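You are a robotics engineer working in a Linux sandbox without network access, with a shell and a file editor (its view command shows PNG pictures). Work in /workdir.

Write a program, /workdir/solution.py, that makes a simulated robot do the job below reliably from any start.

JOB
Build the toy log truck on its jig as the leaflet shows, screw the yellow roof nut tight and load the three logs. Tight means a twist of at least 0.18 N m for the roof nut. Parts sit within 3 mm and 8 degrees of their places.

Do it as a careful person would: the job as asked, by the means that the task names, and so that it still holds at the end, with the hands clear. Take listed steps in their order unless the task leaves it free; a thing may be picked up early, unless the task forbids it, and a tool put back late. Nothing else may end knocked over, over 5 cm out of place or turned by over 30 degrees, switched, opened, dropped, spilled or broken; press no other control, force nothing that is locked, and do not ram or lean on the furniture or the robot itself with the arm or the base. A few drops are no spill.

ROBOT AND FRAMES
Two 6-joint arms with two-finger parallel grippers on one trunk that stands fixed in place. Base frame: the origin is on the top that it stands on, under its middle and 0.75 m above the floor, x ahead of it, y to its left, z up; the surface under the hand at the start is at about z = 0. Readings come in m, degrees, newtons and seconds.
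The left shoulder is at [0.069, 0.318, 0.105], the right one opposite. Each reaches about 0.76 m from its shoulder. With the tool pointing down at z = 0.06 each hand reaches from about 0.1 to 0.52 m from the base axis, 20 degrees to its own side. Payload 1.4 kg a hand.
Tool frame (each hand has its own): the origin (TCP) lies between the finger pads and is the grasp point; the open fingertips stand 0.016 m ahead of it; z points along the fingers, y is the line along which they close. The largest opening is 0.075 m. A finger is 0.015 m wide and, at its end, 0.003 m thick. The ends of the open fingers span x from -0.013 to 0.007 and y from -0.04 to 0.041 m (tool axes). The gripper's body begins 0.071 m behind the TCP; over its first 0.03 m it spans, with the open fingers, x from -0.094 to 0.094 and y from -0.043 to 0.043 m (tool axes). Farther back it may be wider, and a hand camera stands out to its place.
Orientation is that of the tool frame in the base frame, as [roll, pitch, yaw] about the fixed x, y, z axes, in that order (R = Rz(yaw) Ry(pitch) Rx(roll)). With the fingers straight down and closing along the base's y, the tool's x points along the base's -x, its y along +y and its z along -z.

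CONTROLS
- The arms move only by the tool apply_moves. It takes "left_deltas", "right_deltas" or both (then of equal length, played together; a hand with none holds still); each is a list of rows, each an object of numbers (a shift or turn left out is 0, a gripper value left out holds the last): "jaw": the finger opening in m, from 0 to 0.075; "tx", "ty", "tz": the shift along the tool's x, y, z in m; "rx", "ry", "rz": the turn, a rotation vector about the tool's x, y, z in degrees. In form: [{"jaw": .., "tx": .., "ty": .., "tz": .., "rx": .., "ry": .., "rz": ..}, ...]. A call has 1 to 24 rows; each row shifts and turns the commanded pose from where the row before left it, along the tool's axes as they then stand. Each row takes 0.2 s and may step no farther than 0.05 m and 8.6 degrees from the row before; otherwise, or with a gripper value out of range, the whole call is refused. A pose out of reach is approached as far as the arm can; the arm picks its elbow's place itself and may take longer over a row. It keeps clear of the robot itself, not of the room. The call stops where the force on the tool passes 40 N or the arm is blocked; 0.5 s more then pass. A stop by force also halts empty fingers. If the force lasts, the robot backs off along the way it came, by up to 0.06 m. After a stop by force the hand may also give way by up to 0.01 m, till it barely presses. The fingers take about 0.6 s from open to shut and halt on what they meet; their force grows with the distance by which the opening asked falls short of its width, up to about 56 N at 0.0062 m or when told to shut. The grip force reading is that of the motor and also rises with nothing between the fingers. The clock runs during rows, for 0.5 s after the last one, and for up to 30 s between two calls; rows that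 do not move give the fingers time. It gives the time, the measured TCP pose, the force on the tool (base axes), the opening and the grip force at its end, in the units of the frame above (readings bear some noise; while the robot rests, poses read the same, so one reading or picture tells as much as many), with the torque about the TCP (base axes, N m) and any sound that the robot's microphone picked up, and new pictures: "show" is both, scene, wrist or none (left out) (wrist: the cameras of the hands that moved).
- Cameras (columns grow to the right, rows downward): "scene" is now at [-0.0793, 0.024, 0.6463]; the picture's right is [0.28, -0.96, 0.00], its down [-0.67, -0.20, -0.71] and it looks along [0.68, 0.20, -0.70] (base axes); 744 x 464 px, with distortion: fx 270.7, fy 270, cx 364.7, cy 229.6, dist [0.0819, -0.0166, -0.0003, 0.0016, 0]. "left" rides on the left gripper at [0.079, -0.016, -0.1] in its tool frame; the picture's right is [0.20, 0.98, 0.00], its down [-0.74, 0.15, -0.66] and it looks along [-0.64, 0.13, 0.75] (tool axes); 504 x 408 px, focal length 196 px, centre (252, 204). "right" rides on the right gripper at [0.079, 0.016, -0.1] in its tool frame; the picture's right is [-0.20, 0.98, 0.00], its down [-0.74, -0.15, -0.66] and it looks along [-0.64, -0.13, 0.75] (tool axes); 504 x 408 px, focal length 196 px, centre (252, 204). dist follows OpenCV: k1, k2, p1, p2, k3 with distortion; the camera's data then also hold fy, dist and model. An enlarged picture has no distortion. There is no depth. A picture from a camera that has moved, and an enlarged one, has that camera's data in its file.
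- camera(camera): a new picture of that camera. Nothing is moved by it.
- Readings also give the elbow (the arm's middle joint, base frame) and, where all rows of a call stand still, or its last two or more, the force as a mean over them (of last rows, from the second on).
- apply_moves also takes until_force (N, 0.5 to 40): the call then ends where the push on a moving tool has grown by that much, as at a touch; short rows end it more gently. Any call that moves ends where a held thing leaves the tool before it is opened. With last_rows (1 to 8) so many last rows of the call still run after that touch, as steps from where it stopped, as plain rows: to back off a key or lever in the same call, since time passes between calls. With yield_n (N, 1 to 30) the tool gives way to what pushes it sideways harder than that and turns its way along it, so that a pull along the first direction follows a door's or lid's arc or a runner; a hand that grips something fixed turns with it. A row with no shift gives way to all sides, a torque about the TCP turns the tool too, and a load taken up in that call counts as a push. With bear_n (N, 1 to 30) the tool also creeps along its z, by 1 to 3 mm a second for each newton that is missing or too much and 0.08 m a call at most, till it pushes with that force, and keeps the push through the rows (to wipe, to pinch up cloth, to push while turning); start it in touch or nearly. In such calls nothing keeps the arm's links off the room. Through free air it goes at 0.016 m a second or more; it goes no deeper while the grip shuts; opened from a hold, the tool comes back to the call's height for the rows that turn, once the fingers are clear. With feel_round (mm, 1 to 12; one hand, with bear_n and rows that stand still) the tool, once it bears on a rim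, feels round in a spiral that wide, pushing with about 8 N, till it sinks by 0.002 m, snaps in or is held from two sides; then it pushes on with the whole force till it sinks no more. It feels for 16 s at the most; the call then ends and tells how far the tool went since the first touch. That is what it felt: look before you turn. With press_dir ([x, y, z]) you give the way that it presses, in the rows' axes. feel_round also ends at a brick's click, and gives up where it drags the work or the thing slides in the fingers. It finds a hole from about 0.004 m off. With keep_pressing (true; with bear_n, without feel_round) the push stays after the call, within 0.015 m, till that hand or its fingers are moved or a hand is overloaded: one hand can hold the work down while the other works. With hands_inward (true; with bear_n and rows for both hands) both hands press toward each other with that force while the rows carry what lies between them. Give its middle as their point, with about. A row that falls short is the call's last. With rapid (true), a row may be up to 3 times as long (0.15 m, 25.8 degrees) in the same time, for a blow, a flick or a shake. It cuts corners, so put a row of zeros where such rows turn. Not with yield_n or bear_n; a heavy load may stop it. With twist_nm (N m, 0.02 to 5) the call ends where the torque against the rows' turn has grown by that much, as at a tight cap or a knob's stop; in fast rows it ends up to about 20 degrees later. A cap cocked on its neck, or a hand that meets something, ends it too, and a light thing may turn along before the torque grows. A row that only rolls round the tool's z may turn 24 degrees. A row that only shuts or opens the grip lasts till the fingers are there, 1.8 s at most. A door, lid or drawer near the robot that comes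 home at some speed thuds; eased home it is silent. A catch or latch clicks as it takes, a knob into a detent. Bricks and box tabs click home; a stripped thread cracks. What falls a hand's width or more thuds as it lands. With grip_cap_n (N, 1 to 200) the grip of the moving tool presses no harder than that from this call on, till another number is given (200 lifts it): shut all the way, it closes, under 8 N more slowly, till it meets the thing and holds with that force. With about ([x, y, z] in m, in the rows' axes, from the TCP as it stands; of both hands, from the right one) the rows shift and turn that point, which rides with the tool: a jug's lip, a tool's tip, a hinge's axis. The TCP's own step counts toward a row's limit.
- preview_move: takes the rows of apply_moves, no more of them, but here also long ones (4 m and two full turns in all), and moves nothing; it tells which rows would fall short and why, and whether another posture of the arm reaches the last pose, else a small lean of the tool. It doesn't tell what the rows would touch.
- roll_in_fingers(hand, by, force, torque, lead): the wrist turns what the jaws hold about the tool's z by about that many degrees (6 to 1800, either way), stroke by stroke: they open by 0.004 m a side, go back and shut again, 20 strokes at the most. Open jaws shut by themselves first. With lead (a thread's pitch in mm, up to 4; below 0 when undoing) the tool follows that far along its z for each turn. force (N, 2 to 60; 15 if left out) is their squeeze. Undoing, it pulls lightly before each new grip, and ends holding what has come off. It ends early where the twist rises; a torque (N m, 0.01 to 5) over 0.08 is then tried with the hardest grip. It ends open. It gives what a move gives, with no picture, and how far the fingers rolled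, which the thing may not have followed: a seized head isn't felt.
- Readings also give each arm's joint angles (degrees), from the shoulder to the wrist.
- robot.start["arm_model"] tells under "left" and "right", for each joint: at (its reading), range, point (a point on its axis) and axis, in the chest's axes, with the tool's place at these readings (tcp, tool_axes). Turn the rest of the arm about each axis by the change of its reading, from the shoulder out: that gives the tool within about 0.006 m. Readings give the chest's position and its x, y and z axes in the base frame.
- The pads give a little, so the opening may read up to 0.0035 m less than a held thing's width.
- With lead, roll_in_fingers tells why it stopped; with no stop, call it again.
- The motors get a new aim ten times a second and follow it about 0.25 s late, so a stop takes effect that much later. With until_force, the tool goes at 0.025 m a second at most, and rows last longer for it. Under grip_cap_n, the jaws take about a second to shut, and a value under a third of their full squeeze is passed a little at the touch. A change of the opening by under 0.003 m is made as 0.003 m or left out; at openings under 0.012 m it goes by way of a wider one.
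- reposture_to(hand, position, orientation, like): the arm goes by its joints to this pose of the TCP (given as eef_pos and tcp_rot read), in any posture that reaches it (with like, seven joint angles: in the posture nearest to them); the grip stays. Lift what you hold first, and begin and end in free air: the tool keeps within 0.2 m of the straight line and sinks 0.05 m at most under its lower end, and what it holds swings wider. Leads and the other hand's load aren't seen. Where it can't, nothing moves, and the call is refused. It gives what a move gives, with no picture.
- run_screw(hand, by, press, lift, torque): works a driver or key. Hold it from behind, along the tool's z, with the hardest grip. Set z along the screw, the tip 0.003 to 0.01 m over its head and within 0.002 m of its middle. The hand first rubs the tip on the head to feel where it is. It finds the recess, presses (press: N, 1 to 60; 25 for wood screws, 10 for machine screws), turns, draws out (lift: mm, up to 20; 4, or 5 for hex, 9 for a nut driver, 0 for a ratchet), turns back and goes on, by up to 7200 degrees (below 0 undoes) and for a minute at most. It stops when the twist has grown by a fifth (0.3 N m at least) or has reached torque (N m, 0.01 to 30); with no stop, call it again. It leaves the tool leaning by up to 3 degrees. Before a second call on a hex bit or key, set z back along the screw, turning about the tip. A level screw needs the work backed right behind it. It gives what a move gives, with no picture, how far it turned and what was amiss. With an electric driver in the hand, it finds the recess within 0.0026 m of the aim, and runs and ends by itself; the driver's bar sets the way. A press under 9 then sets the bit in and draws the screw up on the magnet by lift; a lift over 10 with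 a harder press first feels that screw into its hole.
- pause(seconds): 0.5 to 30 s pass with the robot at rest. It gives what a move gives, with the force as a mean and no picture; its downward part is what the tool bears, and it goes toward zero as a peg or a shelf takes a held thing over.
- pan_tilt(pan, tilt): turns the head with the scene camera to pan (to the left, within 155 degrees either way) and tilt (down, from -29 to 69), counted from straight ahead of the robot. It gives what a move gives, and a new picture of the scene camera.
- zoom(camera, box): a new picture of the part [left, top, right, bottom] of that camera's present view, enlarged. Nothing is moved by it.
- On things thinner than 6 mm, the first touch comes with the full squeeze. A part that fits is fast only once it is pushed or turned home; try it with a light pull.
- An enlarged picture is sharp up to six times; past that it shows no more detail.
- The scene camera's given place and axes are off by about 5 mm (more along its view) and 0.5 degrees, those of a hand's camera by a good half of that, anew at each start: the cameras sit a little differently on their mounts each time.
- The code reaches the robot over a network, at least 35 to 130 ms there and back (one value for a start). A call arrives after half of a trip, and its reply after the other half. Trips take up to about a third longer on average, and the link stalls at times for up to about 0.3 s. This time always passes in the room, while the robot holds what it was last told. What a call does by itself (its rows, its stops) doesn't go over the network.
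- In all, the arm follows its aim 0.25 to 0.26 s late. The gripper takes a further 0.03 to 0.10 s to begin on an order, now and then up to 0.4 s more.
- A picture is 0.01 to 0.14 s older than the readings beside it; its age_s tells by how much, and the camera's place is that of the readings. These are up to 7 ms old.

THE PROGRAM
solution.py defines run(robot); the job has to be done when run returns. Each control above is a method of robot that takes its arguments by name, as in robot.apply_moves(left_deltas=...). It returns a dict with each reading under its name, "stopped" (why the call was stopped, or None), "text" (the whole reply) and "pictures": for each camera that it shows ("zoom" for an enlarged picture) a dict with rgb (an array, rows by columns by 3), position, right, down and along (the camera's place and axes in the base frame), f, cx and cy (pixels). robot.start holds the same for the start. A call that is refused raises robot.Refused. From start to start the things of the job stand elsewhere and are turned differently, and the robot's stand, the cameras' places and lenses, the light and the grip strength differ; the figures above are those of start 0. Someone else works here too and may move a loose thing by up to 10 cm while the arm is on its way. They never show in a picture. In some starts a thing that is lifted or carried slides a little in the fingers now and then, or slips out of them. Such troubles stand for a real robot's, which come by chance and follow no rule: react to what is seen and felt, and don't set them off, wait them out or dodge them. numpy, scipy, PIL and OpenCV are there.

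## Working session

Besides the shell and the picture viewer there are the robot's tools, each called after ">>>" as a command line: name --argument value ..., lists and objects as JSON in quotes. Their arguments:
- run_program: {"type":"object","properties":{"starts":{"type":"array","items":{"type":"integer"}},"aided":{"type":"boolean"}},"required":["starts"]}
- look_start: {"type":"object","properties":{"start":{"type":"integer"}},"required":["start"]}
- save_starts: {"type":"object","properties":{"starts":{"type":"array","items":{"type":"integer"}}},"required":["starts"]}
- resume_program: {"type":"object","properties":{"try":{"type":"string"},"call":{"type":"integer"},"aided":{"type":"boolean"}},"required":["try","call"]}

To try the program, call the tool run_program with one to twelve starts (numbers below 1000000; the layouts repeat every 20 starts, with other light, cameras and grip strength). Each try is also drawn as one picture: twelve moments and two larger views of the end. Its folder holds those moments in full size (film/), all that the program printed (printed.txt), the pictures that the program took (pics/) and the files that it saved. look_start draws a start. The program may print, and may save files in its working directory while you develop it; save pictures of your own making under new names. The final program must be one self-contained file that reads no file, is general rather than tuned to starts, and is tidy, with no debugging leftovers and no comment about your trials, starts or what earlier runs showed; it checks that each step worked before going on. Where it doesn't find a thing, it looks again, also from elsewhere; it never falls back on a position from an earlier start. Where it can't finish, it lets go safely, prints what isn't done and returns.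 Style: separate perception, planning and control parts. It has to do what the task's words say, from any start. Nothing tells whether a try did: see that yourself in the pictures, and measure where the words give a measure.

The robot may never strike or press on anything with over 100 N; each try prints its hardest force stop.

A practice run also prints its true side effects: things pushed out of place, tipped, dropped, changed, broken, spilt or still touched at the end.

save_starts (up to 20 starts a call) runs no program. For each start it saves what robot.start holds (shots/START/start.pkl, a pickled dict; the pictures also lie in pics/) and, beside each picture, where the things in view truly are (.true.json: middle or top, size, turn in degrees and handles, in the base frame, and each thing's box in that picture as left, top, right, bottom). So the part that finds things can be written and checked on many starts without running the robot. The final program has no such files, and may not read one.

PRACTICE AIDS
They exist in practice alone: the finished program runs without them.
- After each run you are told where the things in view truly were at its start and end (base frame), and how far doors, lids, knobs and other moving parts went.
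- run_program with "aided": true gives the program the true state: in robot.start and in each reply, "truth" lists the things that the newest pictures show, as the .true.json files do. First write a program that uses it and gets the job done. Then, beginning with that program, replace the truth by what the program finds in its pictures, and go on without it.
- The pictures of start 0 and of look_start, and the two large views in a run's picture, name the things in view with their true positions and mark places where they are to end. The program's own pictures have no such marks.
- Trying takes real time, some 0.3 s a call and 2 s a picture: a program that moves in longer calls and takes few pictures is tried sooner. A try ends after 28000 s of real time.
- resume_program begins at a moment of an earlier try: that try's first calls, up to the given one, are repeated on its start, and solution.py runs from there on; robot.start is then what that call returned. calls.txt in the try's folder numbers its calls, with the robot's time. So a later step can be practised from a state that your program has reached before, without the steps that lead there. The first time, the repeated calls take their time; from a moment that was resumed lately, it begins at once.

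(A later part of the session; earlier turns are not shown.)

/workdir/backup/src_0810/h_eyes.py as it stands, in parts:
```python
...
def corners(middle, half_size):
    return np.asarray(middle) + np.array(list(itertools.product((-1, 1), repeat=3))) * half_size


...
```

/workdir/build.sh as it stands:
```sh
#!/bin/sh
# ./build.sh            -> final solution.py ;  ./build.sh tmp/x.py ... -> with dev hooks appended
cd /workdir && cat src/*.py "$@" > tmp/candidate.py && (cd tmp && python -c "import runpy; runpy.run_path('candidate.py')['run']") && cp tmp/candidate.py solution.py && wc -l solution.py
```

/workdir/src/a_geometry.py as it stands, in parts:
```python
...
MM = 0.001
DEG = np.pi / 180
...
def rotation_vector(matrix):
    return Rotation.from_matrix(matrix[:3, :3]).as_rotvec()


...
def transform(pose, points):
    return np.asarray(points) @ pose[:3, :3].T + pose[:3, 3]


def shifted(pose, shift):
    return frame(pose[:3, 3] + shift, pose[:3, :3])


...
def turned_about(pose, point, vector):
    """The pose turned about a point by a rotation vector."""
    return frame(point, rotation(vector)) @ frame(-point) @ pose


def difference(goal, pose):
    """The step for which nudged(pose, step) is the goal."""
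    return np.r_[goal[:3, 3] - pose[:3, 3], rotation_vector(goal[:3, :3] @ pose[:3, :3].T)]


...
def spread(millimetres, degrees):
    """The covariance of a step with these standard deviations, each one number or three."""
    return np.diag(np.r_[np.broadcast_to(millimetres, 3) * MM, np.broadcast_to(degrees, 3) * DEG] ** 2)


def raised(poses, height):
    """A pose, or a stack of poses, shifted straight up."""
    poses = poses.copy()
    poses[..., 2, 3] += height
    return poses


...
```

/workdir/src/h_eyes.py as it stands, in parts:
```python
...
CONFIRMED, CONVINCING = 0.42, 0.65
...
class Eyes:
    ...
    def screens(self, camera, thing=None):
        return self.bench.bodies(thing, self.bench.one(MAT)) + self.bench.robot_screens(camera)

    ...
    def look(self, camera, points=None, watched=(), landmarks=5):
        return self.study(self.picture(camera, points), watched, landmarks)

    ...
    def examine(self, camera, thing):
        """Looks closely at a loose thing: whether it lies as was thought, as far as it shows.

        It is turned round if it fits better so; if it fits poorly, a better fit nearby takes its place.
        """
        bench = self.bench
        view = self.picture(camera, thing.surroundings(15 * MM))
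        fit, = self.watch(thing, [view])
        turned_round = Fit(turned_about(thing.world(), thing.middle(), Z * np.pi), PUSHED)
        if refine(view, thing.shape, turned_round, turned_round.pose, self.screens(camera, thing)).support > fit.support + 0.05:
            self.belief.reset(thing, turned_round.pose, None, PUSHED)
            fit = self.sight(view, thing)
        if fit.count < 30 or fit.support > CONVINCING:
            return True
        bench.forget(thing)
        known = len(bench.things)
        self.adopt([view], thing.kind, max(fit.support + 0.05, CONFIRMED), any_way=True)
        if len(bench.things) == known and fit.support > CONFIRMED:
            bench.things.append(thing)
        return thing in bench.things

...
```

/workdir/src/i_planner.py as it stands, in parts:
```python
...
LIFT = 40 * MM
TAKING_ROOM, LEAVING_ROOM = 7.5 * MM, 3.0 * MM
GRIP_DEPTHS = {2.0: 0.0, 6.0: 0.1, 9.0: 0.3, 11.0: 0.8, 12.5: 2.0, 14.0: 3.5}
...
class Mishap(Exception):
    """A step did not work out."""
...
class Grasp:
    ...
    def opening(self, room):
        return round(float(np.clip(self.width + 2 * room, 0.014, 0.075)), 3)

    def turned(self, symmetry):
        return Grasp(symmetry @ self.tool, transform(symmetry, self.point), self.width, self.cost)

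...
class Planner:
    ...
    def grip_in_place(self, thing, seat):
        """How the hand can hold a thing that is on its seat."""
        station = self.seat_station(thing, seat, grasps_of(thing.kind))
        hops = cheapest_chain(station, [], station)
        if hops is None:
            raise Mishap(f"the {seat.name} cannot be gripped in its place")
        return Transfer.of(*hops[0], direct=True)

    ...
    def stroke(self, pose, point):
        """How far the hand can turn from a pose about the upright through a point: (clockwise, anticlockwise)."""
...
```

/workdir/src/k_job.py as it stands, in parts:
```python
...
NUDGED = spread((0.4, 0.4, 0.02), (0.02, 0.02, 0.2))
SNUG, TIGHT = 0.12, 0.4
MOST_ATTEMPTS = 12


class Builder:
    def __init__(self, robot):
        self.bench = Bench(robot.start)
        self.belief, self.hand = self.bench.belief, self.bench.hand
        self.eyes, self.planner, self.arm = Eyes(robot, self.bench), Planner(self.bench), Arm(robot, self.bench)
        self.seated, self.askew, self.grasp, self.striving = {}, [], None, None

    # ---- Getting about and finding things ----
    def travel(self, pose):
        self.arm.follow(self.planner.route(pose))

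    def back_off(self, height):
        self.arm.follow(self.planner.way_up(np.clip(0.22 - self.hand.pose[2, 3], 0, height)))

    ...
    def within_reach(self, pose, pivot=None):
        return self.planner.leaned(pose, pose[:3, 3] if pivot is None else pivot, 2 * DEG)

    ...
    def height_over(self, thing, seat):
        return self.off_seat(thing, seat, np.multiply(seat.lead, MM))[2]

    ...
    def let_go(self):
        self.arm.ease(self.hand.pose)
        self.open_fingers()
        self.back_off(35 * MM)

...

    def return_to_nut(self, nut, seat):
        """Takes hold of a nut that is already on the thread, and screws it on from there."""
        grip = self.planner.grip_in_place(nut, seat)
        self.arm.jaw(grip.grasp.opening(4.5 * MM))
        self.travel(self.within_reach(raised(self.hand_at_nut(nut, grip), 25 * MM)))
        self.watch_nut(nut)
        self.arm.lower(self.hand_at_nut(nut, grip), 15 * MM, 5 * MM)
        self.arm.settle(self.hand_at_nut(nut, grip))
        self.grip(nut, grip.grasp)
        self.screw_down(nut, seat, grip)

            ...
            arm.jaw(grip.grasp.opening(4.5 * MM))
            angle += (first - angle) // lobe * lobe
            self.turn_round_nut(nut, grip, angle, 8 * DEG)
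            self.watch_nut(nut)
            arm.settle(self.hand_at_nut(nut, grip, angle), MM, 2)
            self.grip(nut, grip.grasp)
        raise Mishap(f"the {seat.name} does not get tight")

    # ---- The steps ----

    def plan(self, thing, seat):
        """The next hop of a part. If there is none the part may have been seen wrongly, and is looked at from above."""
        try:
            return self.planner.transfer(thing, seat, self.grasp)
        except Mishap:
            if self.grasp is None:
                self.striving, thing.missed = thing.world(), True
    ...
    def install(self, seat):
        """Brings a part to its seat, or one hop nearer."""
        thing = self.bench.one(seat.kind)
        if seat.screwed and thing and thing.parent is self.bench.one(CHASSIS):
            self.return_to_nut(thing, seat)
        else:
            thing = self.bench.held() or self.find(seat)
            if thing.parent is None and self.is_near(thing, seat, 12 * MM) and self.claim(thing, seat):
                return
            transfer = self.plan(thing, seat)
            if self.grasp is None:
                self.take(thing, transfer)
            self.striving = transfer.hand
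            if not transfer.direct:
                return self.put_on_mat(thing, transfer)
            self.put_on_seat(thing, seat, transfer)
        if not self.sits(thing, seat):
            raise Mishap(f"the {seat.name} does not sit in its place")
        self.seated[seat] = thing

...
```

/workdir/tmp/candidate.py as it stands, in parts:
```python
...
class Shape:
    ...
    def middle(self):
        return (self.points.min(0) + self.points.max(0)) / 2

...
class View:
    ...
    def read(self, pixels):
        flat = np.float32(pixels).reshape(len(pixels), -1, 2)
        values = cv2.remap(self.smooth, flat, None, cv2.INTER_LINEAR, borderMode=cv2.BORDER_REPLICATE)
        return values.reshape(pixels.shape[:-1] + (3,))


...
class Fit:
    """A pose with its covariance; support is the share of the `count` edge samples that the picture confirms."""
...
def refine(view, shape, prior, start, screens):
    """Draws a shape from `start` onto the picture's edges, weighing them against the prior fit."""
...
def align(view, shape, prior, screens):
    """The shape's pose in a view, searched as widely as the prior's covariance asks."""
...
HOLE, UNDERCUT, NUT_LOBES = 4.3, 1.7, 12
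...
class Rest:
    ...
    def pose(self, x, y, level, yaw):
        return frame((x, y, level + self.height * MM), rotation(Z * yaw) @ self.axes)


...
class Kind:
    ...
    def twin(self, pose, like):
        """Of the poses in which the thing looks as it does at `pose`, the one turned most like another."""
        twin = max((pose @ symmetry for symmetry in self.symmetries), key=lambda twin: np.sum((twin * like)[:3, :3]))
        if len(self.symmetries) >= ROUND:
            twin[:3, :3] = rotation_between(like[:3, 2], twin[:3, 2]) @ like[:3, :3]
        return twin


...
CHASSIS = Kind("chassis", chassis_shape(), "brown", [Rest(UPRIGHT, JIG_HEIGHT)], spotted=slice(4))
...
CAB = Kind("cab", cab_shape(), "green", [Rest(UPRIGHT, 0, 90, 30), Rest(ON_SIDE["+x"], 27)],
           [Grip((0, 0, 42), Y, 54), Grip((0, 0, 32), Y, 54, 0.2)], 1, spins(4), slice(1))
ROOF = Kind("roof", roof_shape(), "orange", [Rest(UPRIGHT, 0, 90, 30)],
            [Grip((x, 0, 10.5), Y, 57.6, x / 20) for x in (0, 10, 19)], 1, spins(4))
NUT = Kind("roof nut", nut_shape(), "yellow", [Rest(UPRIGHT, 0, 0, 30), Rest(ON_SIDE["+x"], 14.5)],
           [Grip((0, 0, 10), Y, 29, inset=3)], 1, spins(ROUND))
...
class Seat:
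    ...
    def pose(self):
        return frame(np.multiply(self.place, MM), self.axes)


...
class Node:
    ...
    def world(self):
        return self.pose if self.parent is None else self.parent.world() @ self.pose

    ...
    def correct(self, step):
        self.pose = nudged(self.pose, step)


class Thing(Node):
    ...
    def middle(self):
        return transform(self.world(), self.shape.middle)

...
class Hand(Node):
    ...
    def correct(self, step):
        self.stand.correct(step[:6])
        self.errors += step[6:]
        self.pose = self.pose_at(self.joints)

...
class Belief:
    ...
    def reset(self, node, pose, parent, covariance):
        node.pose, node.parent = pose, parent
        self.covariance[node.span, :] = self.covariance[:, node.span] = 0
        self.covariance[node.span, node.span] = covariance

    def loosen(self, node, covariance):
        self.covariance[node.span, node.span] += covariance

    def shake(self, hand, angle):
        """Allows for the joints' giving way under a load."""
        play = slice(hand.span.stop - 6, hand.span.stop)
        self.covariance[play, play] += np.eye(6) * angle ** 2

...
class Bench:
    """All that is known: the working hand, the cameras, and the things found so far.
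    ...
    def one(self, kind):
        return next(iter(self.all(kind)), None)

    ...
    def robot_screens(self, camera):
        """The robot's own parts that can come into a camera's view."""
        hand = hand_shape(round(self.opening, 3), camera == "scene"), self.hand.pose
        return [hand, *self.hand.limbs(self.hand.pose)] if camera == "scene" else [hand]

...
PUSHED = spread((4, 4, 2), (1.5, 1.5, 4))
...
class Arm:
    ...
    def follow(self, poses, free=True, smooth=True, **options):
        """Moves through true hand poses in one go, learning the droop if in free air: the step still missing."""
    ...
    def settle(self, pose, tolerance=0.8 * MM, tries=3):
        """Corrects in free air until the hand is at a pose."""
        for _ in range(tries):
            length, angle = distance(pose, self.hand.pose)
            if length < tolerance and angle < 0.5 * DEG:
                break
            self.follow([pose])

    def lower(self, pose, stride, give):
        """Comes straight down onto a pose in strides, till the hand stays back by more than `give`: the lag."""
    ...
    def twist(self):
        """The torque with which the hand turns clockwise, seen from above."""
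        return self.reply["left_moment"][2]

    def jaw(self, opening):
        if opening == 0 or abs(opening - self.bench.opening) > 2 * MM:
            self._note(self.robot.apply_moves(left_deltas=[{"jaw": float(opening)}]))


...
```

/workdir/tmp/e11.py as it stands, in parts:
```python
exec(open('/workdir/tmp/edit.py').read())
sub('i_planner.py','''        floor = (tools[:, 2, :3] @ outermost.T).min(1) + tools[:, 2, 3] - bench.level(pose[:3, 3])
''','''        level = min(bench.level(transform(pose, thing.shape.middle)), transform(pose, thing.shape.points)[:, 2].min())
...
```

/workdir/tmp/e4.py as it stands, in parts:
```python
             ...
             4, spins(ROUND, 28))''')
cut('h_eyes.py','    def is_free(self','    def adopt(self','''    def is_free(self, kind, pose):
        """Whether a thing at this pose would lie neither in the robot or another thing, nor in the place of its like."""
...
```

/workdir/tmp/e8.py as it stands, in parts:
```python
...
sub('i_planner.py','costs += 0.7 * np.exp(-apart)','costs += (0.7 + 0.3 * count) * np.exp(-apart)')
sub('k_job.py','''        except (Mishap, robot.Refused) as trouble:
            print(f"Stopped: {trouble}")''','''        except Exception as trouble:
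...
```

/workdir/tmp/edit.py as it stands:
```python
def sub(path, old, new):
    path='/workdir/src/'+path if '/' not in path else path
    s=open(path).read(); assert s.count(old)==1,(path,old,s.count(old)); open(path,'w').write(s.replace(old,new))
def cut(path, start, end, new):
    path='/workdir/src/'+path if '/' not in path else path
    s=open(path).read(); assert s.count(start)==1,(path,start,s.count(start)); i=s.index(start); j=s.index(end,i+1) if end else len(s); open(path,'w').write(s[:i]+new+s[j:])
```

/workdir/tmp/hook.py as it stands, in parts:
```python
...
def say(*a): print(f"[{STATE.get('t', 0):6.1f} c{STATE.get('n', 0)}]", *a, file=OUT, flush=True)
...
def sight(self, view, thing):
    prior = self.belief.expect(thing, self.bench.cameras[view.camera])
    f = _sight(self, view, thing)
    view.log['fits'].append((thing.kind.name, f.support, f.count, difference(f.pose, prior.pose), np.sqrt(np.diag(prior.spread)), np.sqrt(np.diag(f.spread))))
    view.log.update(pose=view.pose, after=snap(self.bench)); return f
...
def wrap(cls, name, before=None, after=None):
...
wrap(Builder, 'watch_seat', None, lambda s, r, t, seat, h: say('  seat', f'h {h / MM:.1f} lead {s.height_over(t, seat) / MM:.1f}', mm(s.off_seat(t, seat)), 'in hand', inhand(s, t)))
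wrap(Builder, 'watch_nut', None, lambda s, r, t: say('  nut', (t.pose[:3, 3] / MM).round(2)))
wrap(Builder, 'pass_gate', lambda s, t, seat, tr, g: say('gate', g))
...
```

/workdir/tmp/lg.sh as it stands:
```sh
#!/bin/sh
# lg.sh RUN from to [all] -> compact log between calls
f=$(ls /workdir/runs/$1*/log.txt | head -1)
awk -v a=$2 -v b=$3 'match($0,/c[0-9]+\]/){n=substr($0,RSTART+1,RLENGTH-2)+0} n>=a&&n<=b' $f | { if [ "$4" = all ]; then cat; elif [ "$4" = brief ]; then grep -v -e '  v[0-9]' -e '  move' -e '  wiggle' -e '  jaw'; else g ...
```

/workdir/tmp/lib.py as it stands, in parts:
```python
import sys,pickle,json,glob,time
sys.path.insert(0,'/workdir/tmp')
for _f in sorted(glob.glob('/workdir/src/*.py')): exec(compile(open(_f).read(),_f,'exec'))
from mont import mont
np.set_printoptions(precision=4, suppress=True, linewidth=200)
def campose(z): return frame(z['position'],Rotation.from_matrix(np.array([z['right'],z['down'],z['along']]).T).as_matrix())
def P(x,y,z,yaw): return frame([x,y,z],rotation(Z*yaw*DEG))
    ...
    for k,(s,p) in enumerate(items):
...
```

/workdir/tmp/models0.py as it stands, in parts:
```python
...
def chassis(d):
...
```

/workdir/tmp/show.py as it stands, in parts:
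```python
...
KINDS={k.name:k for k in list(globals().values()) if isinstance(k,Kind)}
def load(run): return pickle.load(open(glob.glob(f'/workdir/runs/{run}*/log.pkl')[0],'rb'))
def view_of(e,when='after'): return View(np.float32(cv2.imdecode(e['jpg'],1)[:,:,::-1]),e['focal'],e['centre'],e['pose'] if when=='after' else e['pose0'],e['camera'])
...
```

```bash
cd /workdir; cat tmp/resume.py; W=170 sh tmp/lg.sh 039_start89 252 269 all; grep -n "hood" runs/039_start89/log.txt | head -3 | cut -c1-160
```

```text
# resume.py RUN CALL [extra.py...] -> builds solution.py that goes on from that state
import sys,glob,base64,pickle,zlib,subprocess,numpy as np
f=glob.glob(f'/workdir/runs/{sys.argv[1]}*/state_{sys.argv[2]}.bin')[0]
st=pickle.load(open('/workdir/shots/0/start.pkl','rb'))
for p in st['pictures'].values(): p['rgb']=np.zeros(p['rgb'].shape,'u1')
open('/workdir/tmp/resumed.py','w').write(f"""
START0 = {base64.b64encode(zlib.compress(pickle.dumps(st)))!r}
BLOB = {base64.b64encode(open(f,'rb').read())!r}
def main(robot):
    STATE['n'] = {sys.argv[2]}; steps = leaflet_steps(); b = thaw(base64.b64decode(BLOB), robot, steps); b.get_to_know_the_bench = lambda: None; b.build(steps)
run = guarded(main)
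""")
subprocess.run(['/workdir/build.sh','tmp/hook.py','tmp/resumed.py',*sys.argv[3:]])
c252] v144 scene f1985 deck 0.92/294 d0.3,0.3; wheel 0.73/245 d0,0.1; cab 0.76/267 d0,0.0; wheel 0.74/218 d0,0.0; wheel 0.67/185 d0,0.0; chass 0.65/67 d0.1,0.0
c252] CHECK True deck [0.5,-0.1,0,0,0,0]
c252] ===== hood cpu 98 wall 712
c253] v145 scene f2027 
c253] examine scene True yaw -90
c253] plan (471,630,34) face 90 lean 24 -> (342,229,82) face 90 lean 24 direct w 46 cost 0.3
c254] jaw 0.061 0.0614
c255] move 66 (476,628,72) face 90 lean 23 miss [-5.6,1.4,2.4,0.9,0.1,0.2] F [-8.5,-6.0,-4.2] 
c256] v146 left f196 hood 0.78/114 d16.2,2.8; roof 0.90/46 d1.4,0.3
c257] v147 left f562 hood 0.27/325 d0.8,0.2; roof 0.25/82 d0.3,0.0
c257] JUMP [-3.3,-2.7,-5.1,-0.7,1.7,0]
c257] examine left True yaw -90
c258] move 1 (472,633,73) face 91 lean 24 miss [-3.8,-6.0,-4.4,-0.5,1.1,-0.2] F [-8.7,-8.1,-4.1] 
c259] move 1 (473,631,73) face 90 lean 25 miss [-4.6,-3.8,-4.0,-0.8,0.9,0] F [2.8,3.0,0.8] 
c260] move 1 (470,630,76) face 90 lean 24 miss [-1.9,-2.6,-7.2,-0.7,0.8,-0.2] F [9.4,5.7,3.4] 
c261] move 1 (471,628,71) face 90 lean 24 miss [-3.2,-0.6,-6.9,-0.7,0.7,0] F [-6.5,-4.6,-3.7] g 
c261] MISHAP in take the fingers met something on their way to the hood
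c261] RECOVER True
c262] jaw 0.068 0.0684
c263] move 4 (471,629,112) face 93 lean 28 miss [-0.4,-0.9,-6.1,-0.8,1.0,-0.1] F [-5.2,-3.5,-2.2] 
c263] ===== hood cpu 100 wall 725
c264] v148 scene f2024 wheel 0.70/59 d0,0.0; deck 0.98/55 d0.1,0.1
c264] examine scene True yaw 90
c264] plan (467,625,31) face 91 lean 25 -> (342,237,84) face -90 lean 24 direct w 46 cost 0.8
c265] jaw 0.061 0.0614
c266] move 4 (468,624,73) face 91 lean 26 miss [-0.6,1.7,-2.8,-0.6,0.6,0.2] F [1.0,1.0,0.6] 
c267] v149 left f196 hood 0.82/71 d5.7,2.4; roof 0.90/46 d6.4,0.9
c268] v150 left f534 hood 0.70/195 d0.6,1.3; roof 0.68/94 d0.5,0.1
c268] examine left True yaw 90
c269] move 1 (471,627,76) face 90 lean 28 miss [0.5,1.9,-1.6,0,0.5,0.1] F [-12.2,-6.7,-3.6] 
15:[   4.3 c11] found hood [472. 634.  26.] [0. 0. 1.]
26:[   4.3 c12]   v8 left f196 deck 0.93/193 d0.3,0.2; wheel 0.68/137 d0.3,0.2; hood 0.86/74 d0.3,0.0; roof 0.89/41 d0.1,0.1; mat 0.69/32 d0.1,0.0
31:[  47.5 c18]   v12 scene f946 wheel 0.65/192 d0.1,0.0; deck 0.91/146 d0.1,0.0; chass 0.66/64 d0.0,0.0; roof 0.92/67 d0.1,0.0; hood 0.87/26 d0.0,0.0
```

```bash
cd /workdir; python tmp/show.py 039_start89 3 0.8 146 147 148 149 150r 150
```

```text
(no output)
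```

View /workdir/tmp/m.png

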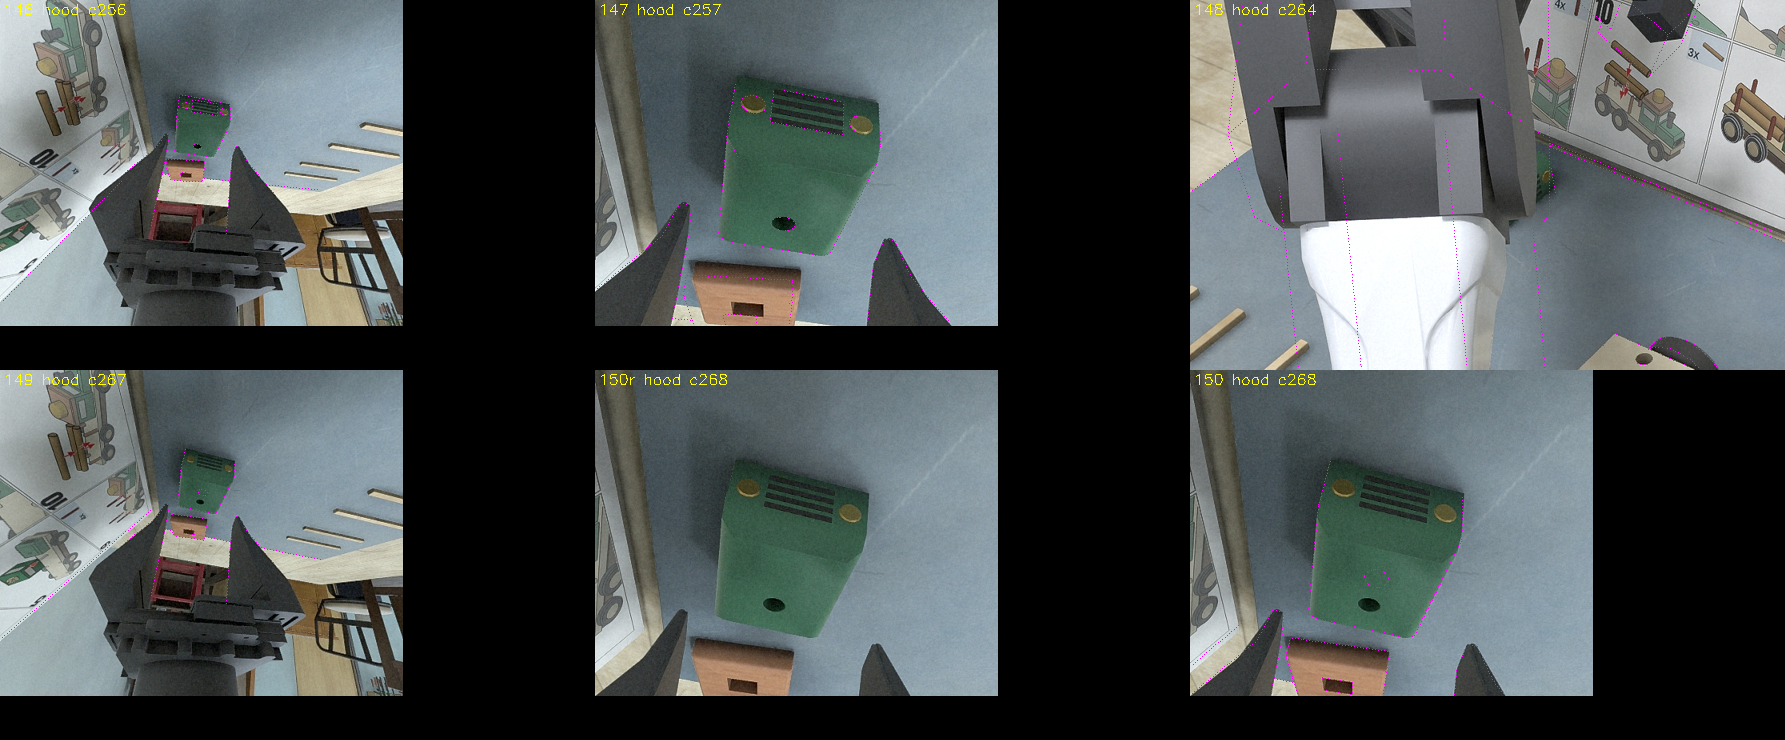

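```bash
cd /workdir; cat > tmp/t_flip.py <<'E'
import sys; sys.argv=sys.argv[:1]
exec(open('/workdir/tmp/show.py').read())
import re,time
for f in sorted(glob.glob('/workdir/runs/039*/log.txt')):
    run=f.split('/')[-2]; L=load(run)['log']; lines=open(f).read().split('\n'); out=[]
    for i,l in enumerate(lines):
        if 'examine left' in l or 'examine scene' in l:
            v=[int(m[1]) for k in lines[max(i-4,0):i] if (m:=re.search(r' v(\d+) ',k))][-1]; e=L[v]
            name={'deck':'deck','hood':'hood'}.get(e['tag'])
            if not name: continue
            view=view_of(e); T=e['after']['things']; P=[p for n,p,h in T if n==name]
            if not P: continue
            p=P[0]; shape=KINDS[name].shape
            b=Bench(pickle.load(open('/workdir/shots/0/start.pkl','rb'))); s=e['after']; b.hand.joints=s['joints']; b.hand.stand.pose=s['stand']; b.hand.correct(np.r_[np.zeros(6),s['errors']]); b.opening=s['opening']
            scr=[(KINDS[n].shape,q) for n,q,h in T if n not in(name,'mat')]+b.robot_screens(e['camera'])
            own=refine(view,shape,Fit(p,spread(.5,.5)),p,scr)
            t=Fit(turned_about(p,transform(p,shape.middle),Z*np.pi),PUSHED); r=refine(view,shape,t,t.pose,scr); t0=time.time(); a=align(view,shape,t,scr)
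            out.append(f"{name[0]}{e['camera'][0]} {own.support:.2f}/{own.count} r{r.support:.2f} a{a.support:.2f}/{a.count}")
    print(run[4:],' | '.join(out),flush=True)
E
python tmp/t_flip.py
```

```text
start80 ds 0.76/215 r0.61 a0.61/216 | dl 0.98/267 r0.80 a0.80/265 | hs 0.58/25 r0.65 a0.67/25 | hl 0.65/200 r0.52 a0.81/296 | hs 0.81/157 r0.61 a0.61/115 | hl 0.85/301 r0.64 a0.63/206
start81 ds 0.86/255 r0.72 a0.71/263 | dl 0.92/268 r0.74 a0.74/270 | hs 0.00/0 r0.00 a0.00/0 | hl 0.79/204 r0.45 a0.49/301
start84 ds 0.88/184 r0.74 a0.74/190 | dl 0.92/266 r0.75 a0.75/265 | hs 0.00/0 r0.00 a0.00/0 | hl 0.81/221 r0.60 a0.57/220
start85 ds 0.93/220 r0.78 a0.78/218 | dl 0.97/265 r0.80 a0.80/265 | hs 0.00/0 r0.00 a0.00/0 | hl 0.80/192 r0.47 a0.48/311
start86 ds 0.89/227 r0.75 a0.74/226 | dl 0.98/265 r0.80 a0.80/264 | hs 0.00/0 r0.00 a0.00/0 | hl 0.86/223 r0.60 a0.61/221
start88 ds 0.91/305 r0.78 a0.78/299 | dl 0.87/274 r0.70 a0.71/276 | hs 0.00/0 r0.00 a0.00/0 | hl 0.76/220 r0.54 a0.53/219
start89 ds 0.87/212 r0.72 a0.71/212 | dl 0.98/260 r0.80 a0.80/267 | hs 0.00/0 r0.00 a0.00/0 | hl 0.85/323 r0.66 a0.71/205 | hs 0.38/13 r0.36 a0.36/20 | hl 0.71/195 r0.56 a0.85/308 | hs 0.80/109 r0.59 a0.63/69 | hl 0.86/301 r0.65 a0.65/200
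start90 ds 0.93/223 r0.78 a0.79/222 | dl 0.98/264 r0.81 a0.81/263 | hs 0.00/0 r0.00 a0.00/0 | hl 0.87/220 r0.60 a0.60/218 | hs 0.81/126 r0.67 a0.67/82 | hl 0.85/222 r0.59 a0.58/221
start91 ds 0.94/228 r0.79 a0.79/226 | dl 0.97/267 r0.80 a0.80/264 | hs 0.00/0 r0.00 a0.00/0 | hl 0.84/303 r0.63 a0.63/203
start94 ds 0.00/0 r0.00 a0.00/0 | dl 0.95/270 r0.77 a0.77/268 | hs 0.00/0 r0.00 a0.00/0 | hl 0.86/219 r0.61 a0.62/219
start96 ds 0.89/212 r0.73 a0.74/212 | dl 0.96/265 r0.80 a0.80/263 | hs 0.00/0 r0.00 a0.00/0 | hl 0.81/300 r0.60 a0.59/197
start99 ds 0.82/218 r0.65 a0.66/217 | dl 0.98/267 r0.80 a0.80/265 | hs 0.82/128 r0.67 a0.68/78 | hl 0.85/298 r0.59 a0.60/196
```

```bash
cd /workdir; python - <<'E'
exec(open('/workdir/tmp/edit.py').read())
sub('h_eyes.py','''        turned_round = Fit(turned_about(thing.world(), thing.middle(), Z * np.pi), PUSHED)
        if refine(view, thing.shape, turned_round, turned_round.pose, self.screens(camera, thing)).support > fit.support + 0.05:
            self.belief.reset(thing, turned_round.pose, None, PUSHED)
            fit = self.sight(view, thing)
        if fit.count < 30 or fit.support > CONVINCING:
            return True
''','''        if fit.count < 30:
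            return True
        turned_round = Fit(turned_about(thing.world(), thing.middle(), Z * np.pi), PUSHED)
        rival = align(view, thing.shape, turned_round, self.screens(camera, thing))
        if rival.count > 30 and rival.support > fit.support + 0.05:
            self.belief.reset(thing, rival.pose, None, PUSHED)
            fit = self.sight(view, thing)
        if fit.support > CONVINCING:
            return True
''')
cut('k_job.py','    def return_to_nut(self, nut, seat):','    # ---- The steps ----','''    def take_hold_at_post(self, thing, seat):
        """Grips the nut or the roof where it sits on the post: the grip."""
        grip = self.planner.grip_in_place(thing, seat)
        self.arm.jaw(grip.grasp.opening(TURNING_ROOM))
        self.travel(self.within_reach(raised(self.hand_at_post(thing, grip), 25 * MM)))
        self.watch_post()
        self.arm.lower(self.hand_at_post(thing, grip), 15 * MM, 5 * MM)
        self.arm.settle(self.hand_at_post(thing, grip))
        self.grip(thing, grip.grasp)
        return grip

    def hand_at_post(self, thing, grip, angle=0.0):
        return turned_about(shifted(grip.hand, thing.world()[:3, 3] - grip.destination[:3, 3]), thing.middle(), Z * angle)

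    def watch_post(self):
        """Measures how far down the nut is, and how the cab and the roof under it are turned."""
        nut, cab, roof = (self.bench.one(kind) for kind in (NUT, CAB, ROOF))
        self.belief.loosen(self.bench.one(CHASSIS), NUDGED)
        self.belief.loosen(nut, spread((0, 0, 0.5), 0))
        for thing in (cab, roof):
            self.belief.loosen(thing, spread(0, (0, 0, 2)))
        self.belief.shake(self.hand, 0.12 * DEG)
        for camera in ("scene", "left"):
            self.eyes.look(camera, corners(nut.middle(), 0.045), [nut, cab, roof], 2)

    def turn_round_post(self, thing, grip, goal, stride, sink=0.0, **options):
        """Turns the hand about the post to an angle: the angle that it gets to."""
        def angle():
            return difference(self.hand.pose, self.hand_at_post(thing, grip))[5]

        angles = np.linspace(angle(), goal, int(abs(goal - angle()) / stride) + 2)[1:]
        self.arm.follow([raised(self.hand_at_post(thing, grip, angle), -sink) for angle in angles], smooth=False, **options)
        return angle()

    def cab_turn(self):
        """The angle by which the cab and its roof are out of line with the chassis."""
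        poses = [kind.twin(self.bench.one(kind).pose, np.eye(4)) for kind in (CAB, ROOF)]
        return np.mean([rotation_vector(pose)[2] for pose in poses])

    def straighten_cab(self):
        """Turns the roof, and the cab with it, back into line before the nut clamps them."""
        self.straightenings += 1
        seat, roof = next((seat, thing) for seat, thing in self.seated.items() if seat.kind is ROOF)
        self.back_off(LIFT)
        grip = self.take_hold_at_post(roof, seat)
        angle = self.turn_round_post(roof, grip, -self.cab_turn(), 4 * DEG, free=False)
        for thing in (roof, self.bench.one(CAB)):
            thing.correct(np.r_[np.zeros(5), angle])
        self.let_go()

    def screw_down(self, nut, seat, grip):
        """Turns the gripped nut stroke by stroke till it is snug on the roof, and then tightens it."""
        arm, snug, lobe = self.arm, False, 2 * np.pi / NUT_LOBES
        for _ in range(24):
            last, first = self.planner.stroke(self.hand_at_post(nut, grip), nut.middle())
            if snug:
                while arm.twist() < TIGHT and angle > last + 4 * DEG:
                    self.turn_round_post(nut, grip, angle := angle - 4 * DEG, np.inf, free=False)
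                if arm.twist() >= TIGHT:
                    return self.let_go()
            else:
                stride = (8 if self.height_over(nut, seat) > 2.5 * MM else 4) * DEG
                angle = self.turn_round_post(nut, grip, last, stride, MM, free=False, twist_nm=SNUG)
                stopped = arm.reply["stopped"]
                self.watch_post()
                snug = stopped and self.height_over(nut, seat) < 1.5 * MM
            arm.jaw(grip.grasp.opening(TURNING_ROOM))
            angle += (first - angle) // lobe * lobe
            self.turn_round_post(nut, grip, angle, 8 * DEG)
            self.watch_post()
            if abs(self.cab_turn()) > 3 * DEG and self.straightenings < MOST_STRAIGHTENINGS:
                self.straighten_cab()
                return self.screw_down(nut, seat, self.take_hold_at_post(nut, seat))
            arm.settle(self.hand_at_post(nut, grip, angle), MM, 2)
            self.grip(nut, grip.grasp)
        raise Mishap(f"the {seat.name} does not get tight")

''')
sub('k_job.py','            self.return_to_nut(thing, seat)\n','            self.screw_down(thing, seat, self.take_hold_at_post(thing, seat))\n')
sub('k_job.py','MOST_ATTEMPTS = 12\n','MOST_ATTEMPTS, MOST_STRAIGHTENINGS = 12, 3\n')
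sub('k_job.py','self.seated, self.askew, self.grasp, self.striving = {}, [], None, None\n','self.seated, self.askew, self.straightenings = {}, [], 0\n        self.grasp = self.striving = None\n')
sub('i_planner.py','TAKING_ROOM, LEAVING_ROOM = 7.5 * MM, 3.0 * MM','TAKING_ROOM, TURNING_ROOM, LEAVING_ROOM = 7.5 * MM, 4.5 * MM, 3.0 * MM')
h=open('tmp/hook.py').read()
h=h.replace("wrap(Builder, 'watch_nut', None, lambda s, r, t: say('  nut', (t.pose[:3, 3] / MM).round(2)))","wrap(Builder, 'watch_post', None, lambda s, r: say('  nut', (s.bench.one(NUT).pose[:3, 3] / MM).round(2), 'turn', [round(rotation_vector(k.twin(s.bench.one(k).pose, np.eye(4)))[2] / DEG, 1).item() for k in (CAB, ROOF)]))\nwrap(Builder, 'straighten_cab', lambda s: print(f\"c{STATE.get('n')} STRAIGHTEN {s.cab_turn() / DEG:.1f}\"))")
open('tmp/hook.py','w').write(h)
E
cat tmp/edit.py; sed -n '/---- The nut/,/---- The steps/p' src/k_job.py | head -20; grep -c "The steps" src/k_job.py; W=150 sh tmp/lg.sh 039_start96 575 612 brief | cut -c1-140
```

```text
def sub(path, old, new):
    path='/workdir/src/'+path if '/' not in path else path
    s=open(path).read(); assert s.count(old)==1,(path,old,s.count(old)); open(path,'w').write(s.replace(old,new))
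def cut(path, start, end, new):
    path='/workdir/src/'+path if '/' not in path else path
    s=open(path).read(); assert s.count(start)==1,(path,start,s.count(start)); i=s.index(start); j=s.index(end,i+1) if end else len(s); open(path,'w').write(s[:i]+new+s[j:])
    # ---- The nut ----

    def start_thread(self, nut, seat, transfer, gate):
        """Sets the nut on the post's tip and screws it on from there."""
        self.line_up(nut, seat, transfer, gate + HOVER)
        self.arm.lower(self.hand_over(nut, seat, transfer, gate - PRESS), 3 * MM, PRESS)
        self.watch_seat(nut, seat, gate)
        height = self.height_over(nut, seat)
        if height > gate + 1.5 * MM or np.linalg.norm(self.off_seat(nut, seat)[:2]) > 4 * MM:
            raise Mishap(f"the {seat.name} is not on the post")
        self.part_with(nut, self.bench.one(CHASSIS))
        self.belief.reset(nut, raised(seat.pose, height), nut.parent, spread((0.2, 0.2, 0.6), 0.2))
        self.screw_down(nut, seat, transfer)

    def take_hold_at_post(self, thing, seat):
        """Grips the nut or the roof where it sits on the post: the grip."""
        grip = self.planner.grip_in_place(thing, seat)
        self.arm.jaw(grip.grasp.opening(TURNING_ROOM))
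        self.travel(self.within_reach(raised(self.hand_at_post(thing, grip), 25 * MM)))
        self.watch_post()
1
c578] seat h 22.0 lead 23.4 [1.7,-0.9,23.4,-0.8,0.3,0] in hand [0.5,-0.9,0.3,1.1,0.4,0]
c578] gate 0.012
c583] seat h 15.0 lead 14.1 [1.2,-0.8,14.1,-0.4,0.2,0] in hand [0.5,-0.9,0.4,1.2,0.4,0]
c588] seat h 15.0 lead 14.4 [0.1,-0.1,14.4,-0.2,0.2,0] in hand [0.6,-1.0,0.4,1.3,0.5,0]
c592] seat h 5.0 lead 5.4 [-0.4,0.3,5.4,0.2,-0.2,0] in hand [0.6,-1.0,0.4,1.3,0.6,0]
c596] seat h 0.0 lead -0.2 [-0.5,0.1,-0.2,0.5,-0.2,0] in hand [0.6,-1.0,0.4,1.3,0.6,0]
c598] SOUND ['heard: thud']
c602] CHECK False exhaust stack [0,0,0,0,0.0,0]
c602] MISHAP in install the exhaust stack does not sit in its place
c602] RECOVER True
c604] ===== exhaust stack cpu 143 wall 1546
c604] forget exhaust stack [343. 250. 97.] True
c608] found exhaust stack [363. 169. 18.] [-0.2 0.97 0.12]
c609] examine scene True yaw 102
c609] plan (363,171,29) face -78 lean 7 -> (430,569,29) face 120 lean 7 STOP w 14 cost 0.8
```

```bash
cd /workdir; W=190 sh tmp/lg.sh 039_start96 562 602 all | cut -c1-170
```

```text
c562] move 51 (440,235,96) face 14 lean 1 miss [-0.1,-1.5,-1.1,0.3,0.4,-0.1] F [-1.2,0.7,0.1] 
c563] v282 left f196 cab 0.93/129 d1.7,0.3; hood 0.80/96 d0.4,0.4; stake 0.72/44 d0.8,0.2; roof 0.88/79 d0.2,0.1; wheel 0.62/67 d0.1,0.0; exhau 0.83/40 d0.1,0.1
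c564] v283 left f685 exhau 0.79/128 d0.1,0.2; wheel 0.71/93 d0.1,0.0; mat 0.83/34 d0.2,0.1
c564] examine left True yaw 4
c565] move 1 (439,233,95) face 14 lean 0 miss [0.1,0.5,0.5,0,-0.2,-0.1] F [-1.9,1.1,-0.2] 
c566] move 1 (438,234,79) face 14 lean 0 miss [1.2,-0.4,1.3,0,-0.5,-0.2] F [1.8,-0.8,0.7] g 
c567] move 1 (438,233,65) face 13 lean 0 miss [1.9,0.1,0.9,0,-0.5,0.2] F [-9.0,2.4,-2.1] Mz 0.11 g 
c568] v284 left f196 hood 0.78/135 d1.2,0.5; cab 0.87/101 d0.3,0.1; wheel 0.64/76 d0.1,0.1; deck 0.76/68 d0.3,0.1; wheel 0.67/60 d0.3,0.1; exhau 0.71/43 d0.4,0.1
c569] move 1 (438,234,55) face 14 lean 0 miss [1.3,-0.8,-0.2,0,-0.3,-0.1] F [0.3,0.8,1.5] g 
c570] v285 left f685 exhau 0.76/155 d0.7,0.1; wheel 0.84/56 d0,0.0
c571] move 1 (439,234,55) face 14 lean 0 miss [0.4,-0.8,-0.4,-0.1,-0.1,-0.1] F [-5.7,1.7,-1.8] 
c572] jaw 0 0.0173
c573] move 2 (439,234,95) face 14 lean 0 miss [0.6,0,0.8,-0.1,-0.3,0] F [-0.5,0.2,-0.5] 
c574] v286 left f196 cab 0.94/138 d1.2,0.2; hood 0.82/97 d0.3,0.3; stake 0.71/33 d1.1,0.2; roof 0.88/75 d0.1,0.1; wheel 0.62/68 d0.2,0.0; exhau 0.72/39 d0.9,0.7
c574] taken [-0.2,-0.3,0.5,0.4,-0.2,0]
c575] move 52 (343,249,143) face -81 lean 1 miss [0.8,2.0,-1.5,0,0.2,0.2] F [-0.3,-0.9,0.8] 
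c578] v287 left f196 roof 0.83/115 d2.0,0.4; wheel 0.33/69 d0.3,0.1; stake 0.86/67 d1.3,0.3; exhau 0.80/41 d1.3,0.6; hood 0.73/26 d0.4,0.2
c578] v288 left f687 wheel 0.46/141 d0.8,0.2; roof 0.79/145 d0.3,0.1; exhau 0.76/136 d1.0,0.7; roof 0.76/103 d0.5,0.1; hood 0.80/99 d0,0.0
c578] v289 scene f1961 deck 0.77/233 d0.6,0.2; wheel 0.65/207 d0.2,0.1; cab 0.82/190 d0.1,0.0; hood 0.74/222 d0,0.0; exhau 0.75/29 d0.7,0.5
c578] seat h 22.0 lead 23.4 [1.7,-0.9,23.4,-0.8,0.3,0] in hand [0.5,-0.9,0.3,1.1,0.4,0]
c578] gate 0.012
c579] move 1 (343,250,133) face -81 lean 1 miss [0.5,0.3,1.5,-0.3,-0.5,0.2] F [2.3,-1.5,0.8] 
c580] move 1 (343,250,133) face -81 lean 1 miss [0.3,0.1,0.8,-0.2,-0.3,0] F [3.2,0.1,2.5] 
c583] v290 left f196 roof 0.87/120 d1.2,0.1; stake 0.82/69 d0.3,0.1; wheel 0.57/68 d0.3,0.1; exhau 0.67/41 d1.7,0.5; hood 0.79/21 d0.1,0.0
c583] v291 left f685 wheel 0.56/135 d0.2,0.1; roof 0.88/144 d0.1,0.1; exhau 0.79/136 d1.5,0.5; roof 0.73/94 d0.1,0.0; hood 0.74/73 d0.1,0.1
c583] v292 scene f1959 deck 0.84/231 d0.2,0.0; wheel 0.73/198 d0.1,0.0; wheel 0.65/206 d0,0.0; hood 0.74/213 d0,0.0; exhau 0.72/28 d0.2,0.1
c583] seat h 15.0 lead 14.1 [1.2,-0.8,14.1,-0.4,0.2,0] in hand [0.5,-0.9,0.4,1.2,0.4,0]
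c584] move 1 (343,250,133) face -81 lean 1 miss [0.5,0,0.7,-0.3,-0.5,0] F [1.5,-0.3,1.0] 
c585] move 1 (343,250,134) face -81 lean 1 miss [0.2,0.3,0.5,-0.1,-0.1,0] F [0.9,-1.1,0.4] 
c588] v293 left f196 roof 0.88/119 d0.8,0.1; deck 0.86/68 d0.3,0.2; stake 0.82/68 d0.2,0.0; exhau 0.66/41 d1.6,0.5; hood 0.77/20 d0.1,0.1
c588] v294 left f685 wheel 0.59/136 d0.1,0.0; roof 0.90/148 d0.1,0.0; exhau 0.80/136 d1.5,0.5; roof 0.74/108 d0.1,0.0; hood 0.78/71 d0,0.0
c588] v295 scene f1959 deck 0.83/230 d0.1,0.0; wheel 0.72/200 d0.1,0.0; wheel 0.62/206 d0,0.0; hood 0.75/213 d0,0.0; exhau 0.77/27 d0.1,0.1
c588] seat h 15.0 lead 14.4 [0.1,-0.1,14.4,-0.2,0.2,0] in hand [0.6,-1.0,0.4,1.3,0.5,0]
c589] wiggle 23 (343,251,125) face -81 lean 2 miss [0,-0.4,-0.3,0.3,0.2,0] F [-0.9,-1.4,-1.7] g 
c592] v296 left f196 roof 0.90/127 d0.6,0.2; deck 0.90/67 d0.3,0.2; stake 0.83/69 d0.2,0.0; exhau 0.73/32 d1.6,0.4; hood 0.78/14 d0,0.0
c592] v297 left f685 wheel 0.55/137 d0.2,0.1; roof 0.90/154 d0.1,0.0; roof 0.74/108 d0,0.0; exhau 0.82/108 d1.5,0.5; hood 0.76/50 d0.1,0.1
c592] v298 scene f1984 deck 0.84/231 d0.1,0.0; wheel 0.76/194 d0.1,0.0; wheel 0.65/207 d0,0.0; hood 0.71/206 d0.1,0.0; exhau 0.77/18 d0.1,0.0
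c592] seat h 5.0 lead 5.4 [-0.4,0.3,5.4,0.2,-0.2,0] in hand [0.6,-1.0,0.4,1.3,0.6,0]
c593] move 1 (343,250,118) face -81 lean 2 miss [0.1,0.2,-3.3,0.2,0.5,0] F [2.3,-0.7,4.0] g 
c596] v299 left f196 roof 0.90/131 d0.3,0.1; deck 0.93/69 d0.3,0.1; stake 0.83/68 d0.2,0.0; exhau 0.70/29 d1.5,0.5; hood 0.79/13 d0,0.0
c596] v300 left f685 wheel 0.55/136 d0.2,0.1; roof 0.91/159 d0.1,0.0; roof 0.74/116 d0,0.0; exhau 0.81/98 d1.5,0.5; hood 0.73/47 d0.1,0.1
c596] v301 scene f1984 deck 0.84/230 d0.1,0.0; wheel 0.76/193 d0.1,0.0; wheel 0.67/207 d0,0.0; hood 0.68/193 d0.1,0.0
c596] seat h 0.0 lead -0.2 [-0.5,0.1,-0.2,0.5,-0.2,0] in hand [0.6,-1.0,0.4,1.3,0.6,0]
c597] move 1 (343,251,119) face -81 lean 2 miss [0,0.2,0,-0.1,0,0] F [0,-0.1,-0.5] g 
c598] SOUND ['heard: thud']
c598] jaw 0.024 0.0242
c599] move 4 (342,251,154) face -81 lean 2 miss [1.0,-0.5,0.3,0.1,0.1,-0.1] F [-2.7,0.6,-1.5] 
c600] v302 left f196 roof 0.90/104 d1.1,0.2; stake 0.86/74 d0.3,0.1; deck 0.92/64 d0.3,0.1; wheel 0.54/64 d0.2,0.0; roof 0.85/47 d0,0.0; exhau 0.04/31 d0.3,0.2
c601] v303 left f685 wheel 0.59/150 d0.1,0.0; roof 0.84/148 d0.1,0.1; exhau 0.11/116 d1.7,1.1; roof 0.77/107 d0,0.0; hood 0.75/102 d0.2,0.1; deck 0.95/40 d0,0.0
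c602] v304 scene f1986 deck 0.84/236 d0.1,0.0; wheel 0.74/198 d0.1,0.0; wheel 0.66/206 d0,0.0; cab 0.80/184 d0.1,0.0; hood 0.70/208 d0,0.0; exhau 0.06/70 d0.7,0.5
c602] CHECK False exhaust stack [0,0,0,0,0.0,0]
c602] MISHAP in install the exhaust stack does not sit in its place
c602] RECOVER True
```

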